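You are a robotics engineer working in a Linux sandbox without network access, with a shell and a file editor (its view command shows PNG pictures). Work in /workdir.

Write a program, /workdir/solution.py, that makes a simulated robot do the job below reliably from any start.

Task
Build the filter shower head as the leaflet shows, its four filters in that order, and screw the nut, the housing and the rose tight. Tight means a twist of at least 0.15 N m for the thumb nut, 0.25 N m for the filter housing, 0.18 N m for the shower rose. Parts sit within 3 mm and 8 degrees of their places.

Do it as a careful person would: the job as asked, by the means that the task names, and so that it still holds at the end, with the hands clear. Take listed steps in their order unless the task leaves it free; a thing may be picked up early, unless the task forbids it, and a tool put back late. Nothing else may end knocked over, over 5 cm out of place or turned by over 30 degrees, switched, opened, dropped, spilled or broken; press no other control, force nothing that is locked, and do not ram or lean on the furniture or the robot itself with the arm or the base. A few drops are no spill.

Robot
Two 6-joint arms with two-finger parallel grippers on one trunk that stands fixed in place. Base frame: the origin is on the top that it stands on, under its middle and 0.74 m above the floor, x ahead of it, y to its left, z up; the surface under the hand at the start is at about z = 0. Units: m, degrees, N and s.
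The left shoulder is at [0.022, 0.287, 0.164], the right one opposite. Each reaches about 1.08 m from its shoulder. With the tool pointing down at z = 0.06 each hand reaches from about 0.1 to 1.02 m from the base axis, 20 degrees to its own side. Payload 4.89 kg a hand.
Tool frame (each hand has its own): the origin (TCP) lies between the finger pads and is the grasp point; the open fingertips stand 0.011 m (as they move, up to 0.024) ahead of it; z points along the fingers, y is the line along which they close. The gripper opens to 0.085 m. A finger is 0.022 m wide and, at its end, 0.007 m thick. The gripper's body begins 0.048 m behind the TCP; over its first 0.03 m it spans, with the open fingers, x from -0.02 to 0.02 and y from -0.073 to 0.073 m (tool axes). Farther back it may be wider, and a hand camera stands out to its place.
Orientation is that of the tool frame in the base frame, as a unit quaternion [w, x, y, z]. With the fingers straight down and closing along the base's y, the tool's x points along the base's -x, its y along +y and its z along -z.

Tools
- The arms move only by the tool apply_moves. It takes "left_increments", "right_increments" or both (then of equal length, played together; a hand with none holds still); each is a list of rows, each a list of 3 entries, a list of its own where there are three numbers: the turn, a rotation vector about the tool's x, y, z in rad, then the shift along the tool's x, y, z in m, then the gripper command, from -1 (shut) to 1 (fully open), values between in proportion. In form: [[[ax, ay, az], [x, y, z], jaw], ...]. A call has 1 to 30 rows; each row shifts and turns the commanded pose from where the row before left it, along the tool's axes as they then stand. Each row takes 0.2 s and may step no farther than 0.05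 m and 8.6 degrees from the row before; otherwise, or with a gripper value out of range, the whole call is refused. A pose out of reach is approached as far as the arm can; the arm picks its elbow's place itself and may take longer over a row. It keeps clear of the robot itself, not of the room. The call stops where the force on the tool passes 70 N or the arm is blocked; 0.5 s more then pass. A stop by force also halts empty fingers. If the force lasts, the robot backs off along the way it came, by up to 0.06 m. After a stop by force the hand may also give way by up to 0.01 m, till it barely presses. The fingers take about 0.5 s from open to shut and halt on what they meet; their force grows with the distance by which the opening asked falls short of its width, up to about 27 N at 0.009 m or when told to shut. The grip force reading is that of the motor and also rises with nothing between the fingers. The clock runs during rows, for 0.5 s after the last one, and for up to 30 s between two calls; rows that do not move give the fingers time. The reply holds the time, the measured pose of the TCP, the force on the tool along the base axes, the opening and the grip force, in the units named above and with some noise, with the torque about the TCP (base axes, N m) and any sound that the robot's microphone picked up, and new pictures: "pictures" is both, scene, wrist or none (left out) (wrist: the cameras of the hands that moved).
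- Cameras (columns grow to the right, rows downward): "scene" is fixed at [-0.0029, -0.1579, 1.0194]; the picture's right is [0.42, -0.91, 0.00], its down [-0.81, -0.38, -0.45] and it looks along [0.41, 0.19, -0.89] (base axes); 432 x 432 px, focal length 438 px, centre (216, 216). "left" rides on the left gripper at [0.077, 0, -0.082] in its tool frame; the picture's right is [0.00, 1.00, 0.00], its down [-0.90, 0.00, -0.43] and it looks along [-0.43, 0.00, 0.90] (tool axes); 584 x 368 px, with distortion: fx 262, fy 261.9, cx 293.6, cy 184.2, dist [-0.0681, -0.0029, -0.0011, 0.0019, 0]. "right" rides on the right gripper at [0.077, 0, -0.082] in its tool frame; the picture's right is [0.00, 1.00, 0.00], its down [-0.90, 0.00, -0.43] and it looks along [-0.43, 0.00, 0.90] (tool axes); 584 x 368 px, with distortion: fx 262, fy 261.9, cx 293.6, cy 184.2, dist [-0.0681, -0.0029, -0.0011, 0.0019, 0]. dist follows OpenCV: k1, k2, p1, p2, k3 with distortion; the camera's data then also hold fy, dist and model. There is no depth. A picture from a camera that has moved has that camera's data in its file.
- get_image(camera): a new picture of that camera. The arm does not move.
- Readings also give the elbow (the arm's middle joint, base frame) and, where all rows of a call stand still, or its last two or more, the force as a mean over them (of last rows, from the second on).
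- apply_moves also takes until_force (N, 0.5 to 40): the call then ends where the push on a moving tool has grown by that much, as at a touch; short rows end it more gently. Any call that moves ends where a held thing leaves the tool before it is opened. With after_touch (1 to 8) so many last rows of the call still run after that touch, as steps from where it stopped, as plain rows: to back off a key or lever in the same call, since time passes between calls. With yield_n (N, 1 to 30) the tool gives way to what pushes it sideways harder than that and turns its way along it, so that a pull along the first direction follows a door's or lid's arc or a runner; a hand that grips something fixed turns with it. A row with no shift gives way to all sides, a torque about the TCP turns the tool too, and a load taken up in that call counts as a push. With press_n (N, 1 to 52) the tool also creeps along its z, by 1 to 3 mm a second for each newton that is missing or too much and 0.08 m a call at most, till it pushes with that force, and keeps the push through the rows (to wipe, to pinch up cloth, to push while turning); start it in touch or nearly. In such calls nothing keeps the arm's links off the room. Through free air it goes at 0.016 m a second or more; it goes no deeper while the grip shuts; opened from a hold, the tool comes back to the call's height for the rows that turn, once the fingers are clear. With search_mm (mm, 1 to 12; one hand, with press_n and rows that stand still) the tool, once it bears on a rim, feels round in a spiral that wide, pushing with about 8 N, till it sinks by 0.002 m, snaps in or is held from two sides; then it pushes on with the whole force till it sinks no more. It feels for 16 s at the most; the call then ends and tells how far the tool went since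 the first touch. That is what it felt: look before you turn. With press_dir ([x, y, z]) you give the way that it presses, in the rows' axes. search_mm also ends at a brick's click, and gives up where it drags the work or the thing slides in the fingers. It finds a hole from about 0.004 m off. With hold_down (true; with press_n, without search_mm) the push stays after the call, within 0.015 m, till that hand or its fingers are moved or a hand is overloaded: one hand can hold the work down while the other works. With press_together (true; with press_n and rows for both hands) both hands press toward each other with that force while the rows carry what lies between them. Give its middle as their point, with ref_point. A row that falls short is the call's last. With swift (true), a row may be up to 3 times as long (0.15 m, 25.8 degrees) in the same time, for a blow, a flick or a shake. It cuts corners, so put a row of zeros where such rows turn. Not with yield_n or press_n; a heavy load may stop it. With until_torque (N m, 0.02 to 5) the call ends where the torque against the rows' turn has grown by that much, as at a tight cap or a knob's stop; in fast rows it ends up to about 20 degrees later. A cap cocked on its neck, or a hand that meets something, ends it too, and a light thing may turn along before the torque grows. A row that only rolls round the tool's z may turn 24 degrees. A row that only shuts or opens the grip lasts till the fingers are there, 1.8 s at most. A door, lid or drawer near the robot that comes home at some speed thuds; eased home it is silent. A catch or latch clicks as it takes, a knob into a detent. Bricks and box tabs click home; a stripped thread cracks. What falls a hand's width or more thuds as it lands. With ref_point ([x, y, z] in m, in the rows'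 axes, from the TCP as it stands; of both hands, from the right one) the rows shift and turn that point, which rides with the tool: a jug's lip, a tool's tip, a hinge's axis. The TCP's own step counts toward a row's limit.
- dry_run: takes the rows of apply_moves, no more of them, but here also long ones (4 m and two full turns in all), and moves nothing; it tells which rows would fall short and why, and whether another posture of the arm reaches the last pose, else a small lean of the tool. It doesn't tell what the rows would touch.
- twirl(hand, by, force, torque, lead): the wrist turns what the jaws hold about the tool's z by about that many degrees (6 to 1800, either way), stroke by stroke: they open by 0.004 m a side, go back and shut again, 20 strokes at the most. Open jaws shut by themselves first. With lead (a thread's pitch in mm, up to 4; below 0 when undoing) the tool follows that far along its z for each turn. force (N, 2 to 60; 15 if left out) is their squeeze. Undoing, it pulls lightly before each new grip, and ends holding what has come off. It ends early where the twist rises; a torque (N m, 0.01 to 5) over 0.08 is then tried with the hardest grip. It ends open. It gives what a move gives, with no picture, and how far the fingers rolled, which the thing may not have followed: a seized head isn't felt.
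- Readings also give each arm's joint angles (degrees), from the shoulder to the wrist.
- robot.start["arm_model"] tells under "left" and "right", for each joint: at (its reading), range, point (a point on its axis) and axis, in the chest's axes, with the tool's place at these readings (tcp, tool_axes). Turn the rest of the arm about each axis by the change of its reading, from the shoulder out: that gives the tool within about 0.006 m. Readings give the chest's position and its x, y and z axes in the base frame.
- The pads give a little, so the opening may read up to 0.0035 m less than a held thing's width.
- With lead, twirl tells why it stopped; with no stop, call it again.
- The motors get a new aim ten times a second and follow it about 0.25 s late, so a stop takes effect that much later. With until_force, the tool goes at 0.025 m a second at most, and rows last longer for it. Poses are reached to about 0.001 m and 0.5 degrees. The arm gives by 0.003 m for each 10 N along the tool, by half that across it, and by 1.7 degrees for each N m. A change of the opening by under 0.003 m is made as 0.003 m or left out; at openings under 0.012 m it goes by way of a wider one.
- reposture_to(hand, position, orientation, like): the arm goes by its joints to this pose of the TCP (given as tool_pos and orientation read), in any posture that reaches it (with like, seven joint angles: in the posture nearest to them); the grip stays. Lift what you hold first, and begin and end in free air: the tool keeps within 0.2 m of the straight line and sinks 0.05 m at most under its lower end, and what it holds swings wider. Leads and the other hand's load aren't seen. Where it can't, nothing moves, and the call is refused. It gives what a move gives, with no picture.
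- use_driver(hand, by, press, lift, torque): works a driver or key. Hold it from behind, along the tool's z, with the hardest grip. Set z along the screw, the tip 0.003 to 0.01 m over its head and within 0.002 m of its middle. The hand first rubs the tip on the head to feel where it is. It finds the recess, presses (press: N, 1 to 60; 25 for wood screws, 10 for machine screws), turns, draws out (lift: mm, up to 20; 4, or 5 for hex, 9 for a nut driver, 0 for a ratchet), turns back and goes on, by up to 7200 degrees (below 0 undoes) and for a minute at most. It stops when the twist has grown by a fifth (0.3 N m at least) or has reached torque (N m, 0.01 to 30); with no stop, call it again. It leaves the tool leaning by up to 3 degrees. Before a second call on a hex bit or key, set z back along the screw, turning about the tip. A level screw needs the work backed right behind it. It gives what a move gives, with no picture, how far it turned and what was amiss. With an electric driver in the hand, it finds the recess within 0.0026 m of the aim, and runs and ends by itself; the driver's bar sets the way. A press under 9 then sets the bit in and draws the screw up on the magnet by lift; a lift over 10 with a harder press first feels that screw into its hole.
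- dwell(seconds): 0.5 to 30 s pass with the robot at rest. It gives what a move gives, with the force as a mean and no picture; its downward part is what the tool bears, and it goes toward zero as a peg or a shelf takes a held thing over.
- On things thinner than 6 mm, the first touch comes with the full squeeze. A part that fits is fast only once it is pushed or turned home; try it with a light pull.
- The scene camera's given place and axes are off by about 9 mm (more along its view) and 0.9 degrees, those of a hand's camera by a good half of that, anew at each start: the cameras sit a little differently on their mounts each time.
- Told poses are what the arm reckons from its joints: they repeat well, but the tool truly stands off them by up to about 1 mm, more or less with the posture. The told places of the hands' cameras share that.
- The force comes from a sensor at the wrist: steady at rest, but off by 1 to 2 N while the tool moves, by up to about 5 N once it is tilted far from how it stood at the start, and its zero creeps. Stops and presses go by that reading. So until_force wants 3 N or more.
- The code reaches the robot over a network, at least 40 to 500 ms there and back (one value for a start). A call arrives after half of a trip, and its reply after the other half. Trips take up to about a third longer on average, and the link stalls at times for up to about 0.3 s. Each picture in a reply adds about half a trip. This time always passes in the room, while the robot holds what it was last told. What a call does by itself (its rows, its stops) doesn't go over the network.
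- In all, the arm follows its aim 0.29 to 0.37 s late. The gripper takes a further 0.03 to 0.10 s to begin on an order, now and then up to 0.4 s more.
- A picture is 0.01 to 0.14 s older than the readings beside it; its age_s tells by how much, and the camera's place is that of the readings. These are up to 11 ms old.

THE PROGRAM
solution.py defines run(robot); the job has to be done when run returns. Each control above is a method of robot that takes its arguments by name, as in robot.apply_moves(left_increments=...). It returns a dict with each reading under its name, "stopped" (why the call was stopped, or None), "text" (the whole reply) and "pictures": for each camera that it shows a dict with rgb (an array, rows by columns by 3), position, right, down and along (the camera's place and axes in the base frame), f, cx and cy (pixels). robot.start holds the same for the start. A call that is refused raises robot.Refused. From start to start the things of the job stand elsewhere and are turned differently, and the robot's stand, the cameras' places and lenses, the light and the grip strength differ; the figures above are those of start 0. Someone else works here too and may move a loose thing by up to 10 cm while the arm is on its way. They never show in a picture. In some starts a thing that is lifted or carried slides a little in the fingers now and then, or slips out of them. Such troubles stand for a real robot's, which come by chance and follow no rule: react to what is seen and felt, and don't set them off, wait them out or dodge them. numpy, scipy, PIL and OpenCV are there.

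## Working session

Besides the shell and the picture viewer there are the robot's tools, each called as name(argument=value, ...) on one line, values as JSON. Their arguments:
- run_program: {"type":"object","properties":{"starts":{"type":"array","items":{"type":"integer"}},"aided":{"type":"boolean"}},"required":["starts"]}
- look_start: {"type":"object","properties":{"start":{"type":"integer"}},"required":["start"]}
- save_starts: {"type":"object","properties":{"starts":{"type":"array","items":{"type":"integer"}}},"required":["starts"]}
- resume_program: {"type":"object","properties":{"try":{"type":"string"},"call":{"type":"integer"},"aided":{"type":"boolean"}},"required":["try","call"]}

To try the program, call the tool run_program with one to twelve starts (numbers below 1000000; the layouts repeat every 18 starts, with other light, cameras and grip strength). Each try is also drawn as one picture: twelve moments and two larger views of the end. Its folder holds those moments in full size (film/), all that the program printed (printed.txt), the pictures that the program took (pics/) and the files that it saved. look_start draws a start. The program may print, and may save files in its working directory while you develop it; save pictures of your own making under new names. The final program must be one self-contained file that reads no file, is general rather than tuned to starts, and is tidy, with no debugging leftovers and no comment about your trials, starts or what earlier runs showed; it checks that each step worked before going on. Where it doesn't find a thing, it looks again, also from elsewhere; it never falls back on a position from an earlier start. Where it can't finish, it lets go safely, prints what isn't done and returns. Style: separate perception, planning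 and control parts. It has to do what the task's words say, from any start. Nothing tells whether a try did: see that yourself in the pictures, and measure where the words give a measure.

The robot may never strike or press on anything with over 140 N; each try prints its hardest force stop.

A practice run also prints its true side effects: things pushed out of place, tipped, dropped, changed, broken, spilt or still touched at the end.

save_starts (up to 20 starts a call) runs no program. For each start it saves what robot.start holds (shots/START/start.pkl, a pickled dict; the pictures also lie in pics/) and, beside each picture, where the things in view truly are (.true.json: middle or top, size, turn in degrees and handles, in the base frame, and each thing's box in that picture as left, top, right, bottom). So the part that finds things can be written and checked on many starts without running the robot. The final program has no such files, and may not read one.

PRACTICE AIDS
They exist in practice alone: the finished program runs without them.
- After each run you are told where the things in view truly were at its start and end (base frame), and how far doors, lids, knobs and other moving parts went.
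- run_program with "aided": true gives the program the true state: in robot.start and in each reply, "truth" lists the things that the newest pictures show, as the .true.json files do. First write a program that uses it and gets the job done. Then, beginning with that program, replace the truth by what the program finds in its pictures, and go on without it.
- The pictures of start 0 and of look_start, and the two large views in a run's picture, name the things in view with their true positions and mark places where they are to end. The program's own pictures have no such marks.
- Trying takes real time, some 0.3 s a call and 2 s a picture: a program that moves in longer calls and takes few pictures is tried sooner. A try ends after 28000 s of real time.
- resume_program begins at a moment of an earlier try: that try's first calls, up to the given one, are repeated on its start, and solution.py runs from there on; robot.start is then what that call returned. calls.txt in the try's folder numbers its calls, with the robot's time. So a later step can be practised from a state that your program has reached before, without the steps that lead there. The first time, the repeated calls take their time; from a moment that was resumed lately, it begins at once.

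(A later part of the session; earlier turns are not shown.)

```bash
cd /workdir && sed -n 1,420p solution.py
```

```text
"""Builds the filter shower head with the right arm and its hand camera.

The file has five parts: shapes and geometry, perception, planning, control, and the job.
Lengths are in metres and angles in degrees. A hand pose is a position with a yaw about the
vertical and a lean about the closing line; a positive lean lifts the camera.
"""
from copy import copy
from dataclasses import dataclass, field, replace
from functools import cached_property, lru_cache
from itertools import product

import cv2
import numpy as np
from scipy.optimize import least_squares


class Setback(Exception):
    """A step did not work; it may be tried again."""


class Dropped(Setback):
    """The held part has left the fingers."""


class Lost(Setback):
    """A search of the whole table did not find a thing."""


# ======================================================================================
# Shapes and geometry
# ======================================================================================

MM = 0.001
UP = np.array([0.0, 0.0, 1.0])
LEVEL = np.eye(3)[:2]
DOWN = np.diag([-1.0, 1.0, -1.0])


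def unit(v):
    v = np.asarray(v, float)
    return v / np.maximum(np.linalg.norm(v, axis=-1, keepdims=True), 1e-12)


def rotation(vector):
    """Matrix of a rotation vector in radians."""
    return cv2.Rodrigues(np.asarray(vector, float))[0]


def rotation_vector(matrix):
    sine = 0.5 * np.array([matrix[2, 1] - matrix[1, 2], matrix[0, 2] - matrix[2, 0],
                           matrix[1, 0] - matrix[0, 1]])
    return unit(sine) * np.arctan2(np.linalg.norm(sine), (np.trace(matrix) - 1) / 2)


def quaternion_matrix(q):
    q = np.asarray(q, float)
    return rotation(unit(q[1:]) * 2 * np.arctan2(np.linalg.norm(q[1:]), q[0]))


def across(axis):
    """Two unit vectors square to the axis and to each other."""
    first = unit(np.cross(axis, np.eye(3)[np.argmin(np.abs(axis))]))
    return np.array([first, np.cross(axis, first)])


def direction(heading, tilt=90.0):
    """Unit vector that tilts from the vertical toward the heading."""
    h, t = np.radians(heading), np.radians(tilt)
    return np.array([np.sin(t) * np.cos(h), np.sin(t) * np.sin(h), np.cos(t)])


def heading_of(v):
    return float(np.degrees(np.arctan2(v[1], v[0])))


def tilt_of(v):
    return float(np.degrees(np.arctan2(np.hypot(v[0], v[1]), v[2])))


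def wrap(angle):
    return (angle + 180.0) % 360.0 - 180.0


def flat_distance(a, b):
    return float(np.hypot(a[0] - b[0], a[1] - b[1]))


def fingertip(opening):
    """How far the fingertips stand ahead of the TCP at this opening."""
    return float(np.interp(opening / MM, [0, 14, 28, 40, 57, 70, 85],
                           [23.6, 24.1, 23.7, 22.4, 19.4, 15.9, 10.8])) * MM


@dataclass(frozen=True, eq=False)
class Pose:
    """A pose of the hand."""
    position: np.ndarray
    yaw: float = 0.0
    lean: float = 0.0

    @property
    def axes(self):
        return (rotation([0, 0, np.radians(self.yaw)]) @ rotation([0, np.radians(self.lean), 0])
                @ DOWN)

    def shifted(self, by):
        return replace(self, position=self.position + by)

    def raised(self, by):
        return self.shifted(UP * by)

    def at_height(self, z):
        return self.raised(z - self.position[2])

    def backed(self, by):
        return self.shifted(-self.axes[:, 2] * by)

    def toward(self, other, share):
        return Pose(self.position + (other.position - self.position) * share,
                    self.yaw + (other.yaw - self.yaw) * share,
                    self.lean + (other.lean - self.lean) * share)

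    def gap(self, other):
        """Distance and angle to another pose."""
        return (float(np.linalg.norm(other.position - self.position)),
                float(np.hypot(other.yaw - self.yaw, other.lean - self.lean)))


class Shape:
    """A solid of revolution.

    An outline lists its corners as (radius, height, surface) in millimetres: outward along
    the bottom, up, and inward along the top. The surface runs to the next corner.
    """

    CELL = 0.5 * MM

    def __init__(self, *outlines):
        self.outlines = outlines
        self.sides = [(np.array(a[:2]) * MM, np.array(b[:2]) * MM, a[2])
                      for outline in outlines for a, b in zip(outline, outline[1:] + outline[:1])]
        self.corners = np.array([side[0] for side in self.sides])
        self.surfaces = sorted({side[2] for side in self.sides} - {None})
        self.radius, self.top = self.corners.max(axis=0)
        self.bottom = self.corners[:, 1].min()
        self.size = float(np.linalg.norm(self.corners, axis=1).max())

    def joined(self, other, height):
        """This shape with another one on the same axis."""
        return Shape(*self.outlines, *([(r, h + height / MM, surface) for r, h, surface in outline]
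                                       for outline in other.outlines))

    def depth(self, axis):
        """How far the lowest point lies under the origin."""
        rise = np.asarray(axis)[..., 2:]
        return (np.sqrt(np.maximum(1 - rise ** 2, 0)) * self.corners[:, 0]
                - rise * self.corners[:, 1]).max(axis=-1)

    @cached_property
    def _distances(self):
        """Signed distances to the surface, on a grid of heights and radii."""
        half = int(np.ceil((self.size + 10 * MM) / self.CELL))
        solid = np.zeros((2 * half + 1, half + 1), np.uint8)
        for outline in self.outlines:
            corners = np.array([corner[:2] for corner in outline]) * MM / self.CELL + [0, half]
            cv2.fillPoly(solid, [np.round(corners).astype(np.int32)], 1)
        outside, inside = (cv2.distanceTransform(m, cv2.DIST_L2, 5) for m in (1 - solid, solid))
        return (outside - np.maximum(inside - 1, 0)) * self.CELL

    def distance(self, radii, heights):
        half = self._distances.shape[1] - 1
        column, row = radii / self.CELL, heights / self.CELL + half
        near_column, near_row = np.clip(column, 0, half), np.clip(row, 0, 2 * half)
        return (self._distances[np.round(near_row).astype(int), np.round(near_column).astype(int)]
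                + np.hypot(column - near_column, row - near_row) * self.CELL)

    @lru_cache(maxsize=None)
    def sight(self, tilt, distance):
        """What an eye sees of the shape from this far away and this far off its axis.

        Returns points on the edges, the edges' directions there, and for each surface some
        points on it with the directions that they mirror. All are in axes whose z is the
        shape's axis and whose x faces the eye.
        """
        eye = direction(0, tilt) * distance

        def around(profile, angles):
            return np.stack([profile[..., 0] * np.cos(angles), profile[..., 0] * np.sin(angles),
                             profile[..., 1] * np.ones_like(angles)], axis=-1)

        def seen(points):
            steps = np.arange(1.5 * MM, 2 * self.size, 1.5 * MM)[:, None, None]
            ray = points + unit(eye - points) * steps
            return self.distance(np.hypot(ray[..., 0], ray[..., 1]), ray[..., 2]).min(0) >= 0

        spacing = self.radius / 7
        edges, tangents, patches = [], [], {}
        for start, end, surface in self.sides:
            length = np.linalg.norm(end - start)
            normal = np.array([end[1] - start[1], start[0] - end[0]]) / length
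            if start[0] > 0:
                angles = np.linspace(0, 2 * np.pi, int(2 * np.pi * start[0] / spacing) + 4, False)
                edges.append(around(start, angles))
                tangents.append(around(np.array([1.0, 0.0]), angles + np.pi / 2))
            if normal[0] > 0.3 and length > spacing:
                line = np.linspace(start, end, int(length / spacing) + 2)[1:-1]
                grazing = line[0, 0] - normal[1] / normal[0] * (eye[2] - line[0, 1])
                for sign in (1, -1) if abs(grazing) < eye[0] else ():
                    angles = np.full(len(line), sign * np.arccos(grazing / eye[0]))
                    edges.append(around(line, angles))
                    tangents.append(around((end - start) / length, angles))
            if surface:
                count = int(np.pi * (start[0] + end[0]) * length / spacing ** 2 / 2) + 1
                angles = np.arange(count) * np.pi * (3 - np.sqrt(5))
                points = around(np.linspace(0.8 * start + 0.2 * end, 0.2 * start + 0.8 * end,
                                            count), angles)
                normals, to_eye = around(normal, angles), unit(eye - points)
                facing = (normals * to_eye).sum(axis=1)
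                spots = np.stack([points, 2 * facing[:, None] * normals - to_eye], axis=1)
                patches.setdefault(surface, []).extend(spots[(facing > 0.4) & seen(points)])
        edges, tangents = np.concatenate(edges), np.concatenate(tangents)
        visible = seen(edges)
        return (edges[visible].astype(np.float32), tangents[visible].astype(np.float32),
                {name: np.array(spots, np.float32) for name, spots in patches.items() if spots})


def tube(bore, diameter, height, faces, wall):
    inner, outer, half = bore / 2, diameter / 2, height / 2
    return Shape([(inner, -half, faces), (outer, -half, wall), (outer, half, faces),
                  (inner, half, None)])


def cartridge(filling):
    """A filter: a filling between white rims."""
    return Shape([(5.4, -8, None), (7.6, -8, filling), (18.2, -8, None), (20.2, -8, filling),
                  (20.2, 8, None), (18.2, 8, filling), (7.6, 8, None), (5.4, 8, None)])


@dataclass(frozen=True, eq=False)
class Kind:
    """A thing on the table.

    Its seat is the height of its middle over the board once it is built in. Its rests are the
    tilts at which it lies by itself.
    """
    name: str
    shape: Shape
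    seat: float = 0.0
    two_sided: bool = True
    rests: tuple = (0, 90)
    least_match: float = 0.2
    may_lean: bool = True


BASE = Kind("filter base", Shape([
    (0, 0, None), (58, 0, None), (58, 14, "slate"), (12, 14, None), (12, 40, None), (29, 40, None),
    (29, 56, None), (0, 56, None)]), two_sided=False, rests=(0,), may_lean=False)
POST = Shape([(0, 56, None), (22, 56, None), (22, 68, "white"), (5, 68, None), (4.5, 152, "white"),
              (0, 152, None)])
RING = Kind("sealing ring", tube(45.2, 56.6, 4, "black", "black"), 58 * MM, rests=(0,))
STRAINER = Kind("strainer", tube(11.4, 39.7, 8, "mesh", "steel"), 72 * MM)
FLEECE = Kind("fleece filter", tube(11, 40, 16, "white", "white"), 84 * MM)
ZINC = Kind("zinc filter", cartridge("yellow"), 100 * MM)
CARBON = Kind("carbon filter", cartridge("black"), 116 * MM)
CERAMIC = Kind("ceramic filter", cartridge("orange"), 132 * MM)
NUT = Kind("thumb nut", tube(10, 27.5, 11, "blue", "blue"), 145.5 * MM)
HOUSING = Kind("filter housing", Shape([
    (24.5, -57.5, None), (27.3, -57.5, "chrome"), (27.3, -43, None), (26.5, 40, "steel"),
    (26.5, 43.5, "steel"), (9.6, 43.5, "steel"), (9.4, 57.5, "steel"), (0, 57.5, None),
    (0, 40, None), (24.5, 40, None)]), 117.5 * MM, two_sided=False, rests=(90, 0, 180))
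WASHER = Kind("washer", tube(20, 32, 4, "red", "red"), 163 * MM, rests=(0,))
ROSE = Kind("shower rose", Shape([
    (0, -9, "yellow"), (10, -9, None), (10, -21, "chrome"), (15, -21, "chrome"), (15, -7, "chrome"),
    (29, 7, "chrome"), (28.6, 18.3, None), (26, 20, "dotted"), (0, 21, None)]),
    186 * MM, two_sided=False, rests=(0, 63, 90, 180))
PEG = Kind("ring's peg", Shape([(0, -6, None), (25.5, -6, None), (25.5, 3, None), (22.2, 3, None),
                                (22.2, 6, "white"), (0, 6, None)]), rests=(0,), may_lean=False)
STUD = Kind("spare stud", Shape([(0, -6, None), (10, -6, None), (10, 6, "white"), (0, 6, None)]),
            rests=(0,), may_lean=False)
PEGS = {RING: PEG, WASHER: replace(STUD, name="washer's peg")}
PEG_REST = 21 * MM
LEAFLET_ORDER = (RING, STRAINER, FLEECE, ZINC, CARBON, CERAMIC, NUT, HOUSING, WASHER, ROSE)


@lru_cache(maxsize=None)
def assembly(parts):
    """The shape of the base with its post and these parts on it."""
    if not parts:
        return BASE.shape.joined(POST, 0.0)
    return assembly(parts[:-1]).joined(parts[-1].shape, parts[-1].seat)


@dataclass(frozen=True, eq=False)
class Body:
    """A shape in its place, with how well the pictures bear that out."""
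    shape: Shape
    position: np.ndarray
    axis: np.ndarray = field(default_factory=UP.copy)
    match: float = 0.0

    @property
    def lowest(self):
        return float(self.position[2] - self.shape.depth(self.axis))

    def distance(self, points):
        offsets = points - self.position
        heights = offsets @ self.axis
        radii = np.sqrt(np.maximum((offsets ** 2).sum(axis=-1) - heights ** 2, 0))
        return self.shape.distance(radii, heights)

    def circles(self, profile):
        """Points on the circles through these (radius, height) pairs."""
        angles = np.linspace(0, 2 * np.pi, 20, False)
        spokes = np.c_[np.cos(angles), np.sin(angles)] @ across(self.axis)
        return np.concatenate([self.position + h * self.axis + r * spokes for r, h in profile])

    def hull(self):
        return self.circles(self.shape.corners)

    def filling(self):
        """Points on it and within it."""
        return self.circles([*self.shape.corners, *self.shape.corners * [0.5, 1]])

    def slices(self):
        """Convex sets of points that make up the body."""
        return [self.circles((low, high)) for low, high, _ in self.shape.sides if high[1] > low[1]]


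CAMERA_PLACE = np.array([77, 0, -82]) * MM


def hand_boxes(opening):
    """The hand as boxes (lower corner, upper corner) in its own axes, from the fingertips back."""
    gap, tip = opening / 2 / MM, fingertip(opening) / MM
    fingers = [box for half, inner, outer, back, front in (
        (11, gap, gap + 7.5, tip - 8, tip), (11, gap, gap + 15, tip - 45, tip - 8),
        (19, gap * 0.5, gap + 33, -60, tip - 45))
        for box in (((-half, inner, back), (half, outer, front)),
                    ((-half, -outer, back), (half, -inner, front)))]
    body = [((-20, -45, -78), (20, 45, -48)), ((-40, -45, -170), (40, 45, -78)),
            ((40, -25, -115), (100, 25, -72)), ((-45, -45, -260), (45, 45, -170))]
    return np.array(fingers + body) * MM


# ======================================================================================
# Perception
# ======================================================================================

# Ranges of lightness, redness, blueness and speckle, as logarithms against the board's colour.
ANY = (-9, 9)
SURFACES = {
    "board": ((-1.2, 0.3), (-0.04, 0.03), (-0.02, 0.04), ANY),
    "slate": ((-1.3, -0.1), (0.0, 0.06), (-0.15, -0.06), ANY),
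    "black": ((-9, -0.55), (0.05, 0.14), (-0.12, -0.02), ANY),
    "white": ((0.15, 9), (0.06, 0.12), (-0.12, -0.03), (0, 0.025)),
    "dotted": ((-0.25, 9), (0.07, 0.13), (-0.13, -0.01), (0.04, 9)),
    "mesh": ((-0.25, 9), (0.07, 0.13), (-0.13, -0.01), (0.03, 9)),
    "chrome": ((-0.05, 9), (0.07, 0.16), (-0.18, -0.02), ANY),
    "steel": ((-0.6, 9), (0.07, 0.18), (-0.2, -0.02), ANY),
    "paper": ((-0.3, 9), (0.05, 0.14), (-0.2, -0.03), ANY),
    "wood": (ANY, (0.24, 0.42), (-0.65, -0.32), ANY),
    "yellow": (ANY, (0.16, 0.36), (-1.2, -0.55), ANY),
    "orange": (ANY, (0.45, 0.9), (-0.9, -0.35), ANY),
    "red": (ANY, (0.45, 1.3), (-0.2, -0.03), ANY),
    "blue": (ANY, (-0.6, -0.12), (0.18, 0.6), ANY),
}
MIRRORS = ("chrome", "steel", "mesh")
TOLERANCES = np.array([0.15, 0.025, 0.03, 0.015], np.float32)


@dataclass
class Camera:
    """What has been learnt of the hand camera: its shift and turn, and the board's colour in it."""
    mount: np.ndarray = field(default_factory=lambda: np.zeros(6))
    board_colour: np.ndarray = None


class View:
    """A picture of the hand camera with the lens's distortion taken out."""

    SIZE = (660, 410)

    def __init__(self, picture, tool_position, tool_axes, opening, camera):
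        self.tool_position, self.tool_axes, self.opening = tool_position, tool_axes, opening
        self.told_position = np.array(picture["position"], float)
        self.told_axes = np.array([picture[name] for name in ("right", "down", "along")], float).T
        self.focal, self.middle = picture["f"], np.array(self.SIZE) / 2
        lens = np.array([[picture["f"], 0, picture["cx"]],
                         [0, picture.get("fy", picture["f"]), picture["cy"]], [0, 0, 1]])
        ideal = np.array([[self.focal, 0, self.middle[0]], [0, self.focal, self.middle[1]],
                          [0, 0, 1]])
        maps = cv2.initUndistortRectifyMap(lens, np.array(picture.get("dist", np.zeros(5)), float),
                                           None, ideal, self.SIZE, cv2.CV_32FC1)
        rgb = np.asarray(picture["rgb"], np.float32)
        straight = cv2.remap(rgb, *maps, cv2.INTER_CUBIC, None, cv2.BORDER_REPLICATE)
        frame = cv2.remap(np.ones(rgb.shape[:2], np.uint8), *maps, cv2.INTER_NEAREST)
        self.rgb = np.clip(straight, 0, 255)
        self._framed = cv2.erode(frame, np.ones((5, 5), np.uint8), borderValue=0)
        self.place(camera.mount)
        if camera.board_colour is None:
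            camera.board_colour = self._bluest_colour()
        self._maps = {0: self._find_edges()}
        self._looks = self._find_looks(camera.board_colour)

    def place(self, mount):
        """Sets the camera's pose, given how it sits on its mount."""
        self.position = self.told_position + self.told_axes @ mount[:3]
        self.axes = self.told_axes @ rotation(mount[3:])
        self.__dict__.pop("clear", None)

    def project(self, points):
        local = (points - self.position) @ self.axes
        return local[..., :2] / np.maximum(local[..., 2:], 0.01) * self.focal + self.middle

    def _blanked(self, mask, solids):
        mask = mask.copy()
        for points in solids:
            outline = cv2.convexHull(np.round(self.project(points)).astype(np.int32))
            cv2.fillConvexPoly(mask, outline, 0)
        return mask
```

run_program(starts=[1000,1001,1002,1003,1004,1005])

```text
start 1000: the program ran to its end; ended at 1152 s after 545 calls; force stops 0; side effects: none; picture: runs/048_start1000/film.png
truly, at the start (base frame, m): sealing ring middle [0.245, 0.13, 0.023], turned -90.0 degrees; strainer middle [0.37, 0.123, 0.016], turned -176.0 degrees; fleece filter middle [0.276, 0.199, 0.02], turned -137.0 degrees; zinc filter middle [0.37, 0.058, 0.02], turned -88.0 degrees; carbon filter middle [0.392, 0.296, 0.02], turned 80.0 degrees; ceramic filter middle [0.448, 0.216, 0.02], turned -67.0 degrees; washer middle [0.245, -0.225, 0.023], turned -90.0 degrees; thumb nut middle [0.282, -0.29, 0.018], turned 72.0 degrees; filter housing middle [0.447, -0.009, 0.039], turned -179.0 degrees; shower rose middle [0.383, -0.284, 0.033], turned -27.0 degrees; shower head leaflet middle [0.598, -0.027, 0.133], turned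 -89.0 degrees; shower parts board middle [0.325, -0.01, 0.012], turned -90.0 degrees; filter base middle [0.275, -0.01, 0.088], turned -90.0 degrees
truly, at the end (base frame, m): sealing ring middle [0.276, -0.014, 0.07], turned -100.0 degrees; strainer middle [0.276, -0.014, 0.084], turned -175.0 degrees; fleece filter middle [0.275, -0.014, 0.096], turned -163.0 degrees; zinc filter middle [0.276, -0.014, 0.112], turned -120.0 degrees; carbon filter middle [0.275, -0.014, 0.128], turned 24.0 degrees; ceramic filter middle [0.276, -0.013, 0.144], turned -120.0 degrees; washer middle [0.276, -0.014, 0.175], turned -110.0 degrees; thumb nut middle [0.276, -0.013, 0.157], turned 30.0 degrees; filter housing middle [0.276, -0.013, 0.129], turned -107.0 degrees; shower rose middle [0.276, -0.013, 0.198], turned -54.0 degrees; shower head leaflet middle [0.598, -0.027, 0.133], turned -89.0 degrees; filter base middle [0.276, -0.013, 0.088], turned -93.0 degrees; shower parts board middle [0.325, -0.011, 0.012], turned -90.0 degrees
The thumb nut was tightened to 0.25 N m.
The filter housing was tightened to 0.64 N m.
The shower rose was tightened to 0.42 N m.
The shower head is built.

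start 1001: the program ran to its end; ended at 1075 s after 536 calls; force stops 0; side effects: none; picture: runs/048_start1001/film.png
truly, at the start (base frame, m): sealing ring middle [0.295, 0.08, 0.023], turned -90.0 degrees; strainer middle [0.364, -0.17, 0.016], turned 33.0 degrees; fleece filter middle [0.42, 0.171, 0.02], turned 76.0 degrees; zinc filter middle [0.489, -0.087, 0.02], turned -137.0 degrees; carbon filter middle [0.305, 0.207, 0.02], turned 66.0 degrees; ceramic filter middle [0.503, 0.196, 0.02], turned -59.0 degrees; washer middle [0.295, -0.275, 0.023], turned -90.0 degrees; thumb nut middle [0.473, -0.371, 0.018], turned 88.0 degrees; filter housing middle [0.447, 0.026, 0.039], turned -72.0 degrees; shower rose middle [0.399, -0.352, 0.033], turned 4.0 degrees; shower head leaflet middle [0.63, -0.067, 0.133], turned -90.0 degrees; filter base middle [0.325, -0.06, 0.088], turned -90.0 degrees; shower parts board middle [0.375, -0.06, 0.012], turned -90.0 degrees
truly, at the end (base frame, m): sealing ring middle [0.322, -0.063, 0.07], turned -115.0 degrees; strainer middle [0.322, -0.063, 0.084], turned 11.0 degrees; fleece filter middle [0.322, -0.064, 0.096], turned 50.0 degrees; zinc filter middle [0.322, -0.064, 0.112], turned -162.0 degrees; carbon filter middle [0.323, -0.063, 0.128], turned 38.0 degrees; ceramic filter middle [0.323, -0.063, 0.144], turned -84.0 degrees; washer middle [0.322, -0.062, 0.175], turned -111.0 degrees; filter housing middle [0.322, -0.063, 0.129], turned -41.0 degrees; shower rose middle [0.322, -0.063, 0.198], turned -23.0 degrees; filter base middle [0.322, -0.063, 0.088], turned -94.0 degrees; shower parts board middle [0.374, -0.06, 0.012], turned -90.0 degrees; shower head leaflet middle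 [0.63, -0.067, 0.133], turned -90.0 degrees
The thumb nut was tightened to 0.40 N m.
The filter housing was tightened to 0.56 N m.
The shower rose was tightened to 0.38 N m.
The shower head is built.

start 1002: the program ran to its end; ended at 1333 s after 552 calls; force stops 0; side effects: none; picture: runs/048_start1002/film.png
truly, at the start (base frame, m): sealing ring middle [0.295, 0.08, 0.023], turned -90.0 degrees; strainer middle [0.504, -0.138, 0.016], turned -13.0 degrees; fleece filter middle [0.487, 0.232, 0.02], turned 154.0 degrees; zinc filter middle [0.441, -0.021, 0.02], turned -20.0 degrees; carbon filter middle [0.315, 0.182, 0.02], turned 12.0 degrees; ceramic filter middle [0.399, 0.181, 0.02], turned -105.0 degrees; washer middle [0.295, -0.275, 0.023], turned -90.0 degrees; thumb nut middle [0.337, -0.196, 0.018], turned -126.0 degrees; filter housing middle [0.459, -0.223, 0.039], turned -98.0 degrees; shower rose middle [0.494, -0.349, 0.033], turned -26.0 degrees; shower head leaflet middle [0.64, -0.06, 0.133], turned -90.0 degrees; filter base middle [0.325, -0.06, 0.088], turned -90.0 degrees; shower parts board middle [0.375, -0.06, 0.012], turned -90.0 degrees
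truly, at the end (base frame, m): sealing ring middle [0.322, -0.063, 0.07], turned -115.0 degrees; strainer middle [0.322, -0.063, 0.084], turned -65.0 degrees; fleece filter middle [0.322, -0.063, 0.096], turned 122.0 degrees; zinc filter middle [0.322, -0.064, 0.112], turned -67.0 degrees; carbon filter middle [0.322, -0.063, 0.128], turned -53.0 degrees; ceramic filter middle [0.322, -0.062, 0.144], turned -156.0 degrees; washer middle [0.322, -0.062, 0.175], turned -113.0 degrees; thumb nut middle [0.322, -0.063, 0.157], turned -156.0 degrees; filter housing middle [0.322, -0.063, 0.129], turned -47.0 degrees; shower rose middle [0.322, -0.063, 0.198], turned -55.0 degrees; filter base middle [0.322, -0.063, 0.088], turned -96.0 degrees; shower parts board middle [0.374, -0.06, 0.012], turned -90.0 degrees; shower head leaflet middle [0.64, -0.06, 0.133], turned -90.0 degrees
The thumb nut was tightened to 0.30 N m.
The filter housing was tightened to 0.58 N m.
The shower rose was tightened to 0.44 N m.
The shower head is built.

start 1003: the program ran to its end; ended at 1307 s after 554 calls; force stops 0; side effects: none; picture: runs/048_start1003/film.png
truly, at the start (base frame, m): sealing ring middle [0.245, 0.08, 0.023], turned -90.0 degrees; strainer middle [0.394, -0.069, 0.016], turned -56.0 degrees; fleece filter middle [0.461, 0.248, 0.018], turned 145.0 degrees; zinc filter middle [0.402, 0.004, 0.02], turned 84.0 degrees; carbon filter middle [0.296, 0.185, 0.02], turned -4.0 degrees; ceramic filter middle [0.379, 0.165, 0.02], turned 22.0 degrees; washer middle [0.245, -0.275, 0.023], turned -90.0 degrees; thumb nut middle [0.272, -0.175, 0.018], turned 167.0 degrees; filter housing middle [0.434, -0.25, 0.039], turned -175.0 degrees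; shower rose middle [0.318, -0.394, 0.033], turned 115.0 degrees; shower head leaflet middle [0.595, -0.053, 0.133], turned -91.0 degrees; shower parts board middle [0.325, -0.06, 0.012], turned -90.0 degrees; filter base middle [0.275, -0.06, 0.088], turned -90.0 degrees
truly, at the end (base frame, m): sealing ring middle [0.271, -0.065, 0.07], turned -134.0 degrees; strainer middle [0.271, -0.065, 0.084], turned -90.0 degrees; fleece filter middle [0.271, -0.065, 0.096], turned 104.0 degrees; zinc filter middle [0.272, -0.065, 0.112], turned 51.0 degrees; carbon filter middle [0.271, -0.065, 0.128], turned -38.0 degrees; ceramic filter middle [0.271, -0.065, 0.144], turned -14.0 degrees; washer middle [0.271, -0.065, 0.175], turned -115.0 degrees; thumb nut middle [0.271, -0.065, 0.157], turned 125.0 degrees; filter housing middle [0.271, -0.065, 0.129], turned -53.0 degrees; shower rose middle [0.271, -0.065, 0.198], turned 81.0 degrees; shower head leaflet middle [0.595, -0.053, 0.133], turned -91.0 degrees; filter base middle [0.271, -0.065, 0.088], turned -103.0 degrees; shower parts board middle [0.324, -0.06, 0.012], turned -90.0 degrees
The thumb nut was tightened to 0.37 N m.
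The filter housing was tightened to 0.70 N m.
The shower rose was tightened to 0.45 N m.
The shower head is built.

start 1004: the program ran to its end; ended at 1203 s after 566 calls; force stops 0; side effects: none; picture: runs/048_start1004/film.png
truly, at the start (base frame, m): sealing ring middle [0.295, 0.08, 0.023], turned -90.0 degrees; strainer middle [0.479, -0.077, 0.016], turned -81.0 degrees; fleece filter middle [0.314, 0.183, 0.02], turned 43.0 degrees; zinc filter middle [0.414, 0.089, 0.02], turned -57.0 degrees; carbon filter middle [0.447, 0.259, 0.02], turned 156.0 degrees; ceramic filter middle [0.444, 0.166, 0.02], turned -52.0 degrees; washer middle [0.295, -0.275, 0.023], turned -90.0 degrees; thumb nut middle [0.328, -0.385, 0.018], turned -80.0 degrees; filter housing middle [0.441, -0.251, 0.039], turned -156.0 degrees; shower rose middle [0.357, -0.308, 0.033], turned 82.0 degrees; shower head leaflet middle [0.629, -0.028, 0.133], turned -88.0 degrees; filter base middle [0.325, -0.06, 0.088], turned -90.0 degrees; shower parts board middle [0.375, -0.06, 0.012], turned -90.0 degrees
truly, at the end (base frame, m): sealing ring middle [0.323, -0.061, 0.07], turned -124.0 degrees; strainer middle [0.323, -0.062, 0.084], turned -116.0 degrees; fleece filter middle [0.323, -0.062, 0.096], turned 6.0 degrees; zinc filter middle [0.323, -0.061, 0.112], turned -93.0 degrees; carbon filter middle [0.323, -0.062, 0.128], turned -8.0 degrees; ceramic filter middle [0.323, -0.062, 0.144], turned 168.0 degrees; washer middle [0.322, -0.061, 0.175], turned -110.0 degrees; filter housing middle [0.323, -0.062, 0.129], turned -68.0 degrees; shower rose middle [0.323, -0.062, 0.198], turned 56.0 degrees; filter base middle [0.323, -0.062,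 0.088], turned -105.0 degrees; shower parts board middle [0.375, -0.06, 0.012], turned -90.0 degrees; shower head leaflet middle [0.629, -0.028, 0.133], turned -88.0 degrees
shower rose: it left the fingers
The thumb nut was tightened to 0.27 N m.
The filter housing was tightened to 0.54 N m.
The shower rose was tightened to 0.39 N m.
The shower head is built.

start 1005: the program ran to its end; ended at 1198 s after 522 calls; force stops 0; side effects: none; picture: runs/048_start1005/film.png
truly, at the start (base frame, m): sealing ring middle [0.295, 0.08, 0.023], turned -90.0 degrees; strainer middle [0.48, -0.173, 0.016], turned 92.0 degrees; fleece filter middle [0.38, 0.205, 0.02], turned -120.0 degrees; zinc filter middle [0.481, 0.028, 0.02], turned -22.0 degrees; carbon filter middle [0.474, 0.23, 0.02], turned -11.0 degrees; ceramic filter middle [0.46, 0.165, 0.02], turned -90.0 degrees; washer middle [0.295, -0.275, 0.023], turned -90.0 degrees; thumb nut middle [0.313, -0.166, 0.018], turned 101.0 degrees; filter housing middle [0.404, -0.178, 0.039], turned -137.0 degrees; shower rose middle [0.426, -0.285, 0.033], turned -56.0 degrees; shower head leaflet middle [0.635, 0.005, 0.133], turned -86.0 degrees; shower parts board middle [0.375, -0.06, 0.012], turned -90.0 degrees; filter base middle [0.325, -0.06, 0.088], turned -90.0 degrees
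truly, at the end (base frame, m): sealing ring middle [0.324, -0.062, 0.07], turned -110.0 degrees; strainer middle [0.324, -0.062, 0.084], turned 74.0 degrees; fleece filter middle [0.324, -0.063, 0.096], turned -140.0 degrees; zinc filter middle [0.324, -0.063, 0.112], turned -47.0 degrees; carbon filter middle [0.324, -0.062, 0.128], turned -88.0 degrees; ceramic filter middle [0.324, -0.062, 0.144], turned -122.0 degrees; washer middle [0.325, -0.062, 0.175], turned -119.0 degrees; filter housing middle [0.325, -0.062, 0.129], turned -38.0 degrees; shower rose middle [0.325, -0.062, 0.198], turned -87.0 degrees; filter base middle [0.325, -0.062, 0.088], turned -91.0 degrees; shower parts board middle [0.375, -0.061, 0.012], turned -90.0 degrees; shower head leaflet middle [0.635, 0.005, 0.133], turned -86.0 degrees
The thumb nut was tightened to 0.29 N m.
The filter housing was tightened to 0.55 N m.
The shower rose was tightened to 0.52 N m.
The shower head is built.
```

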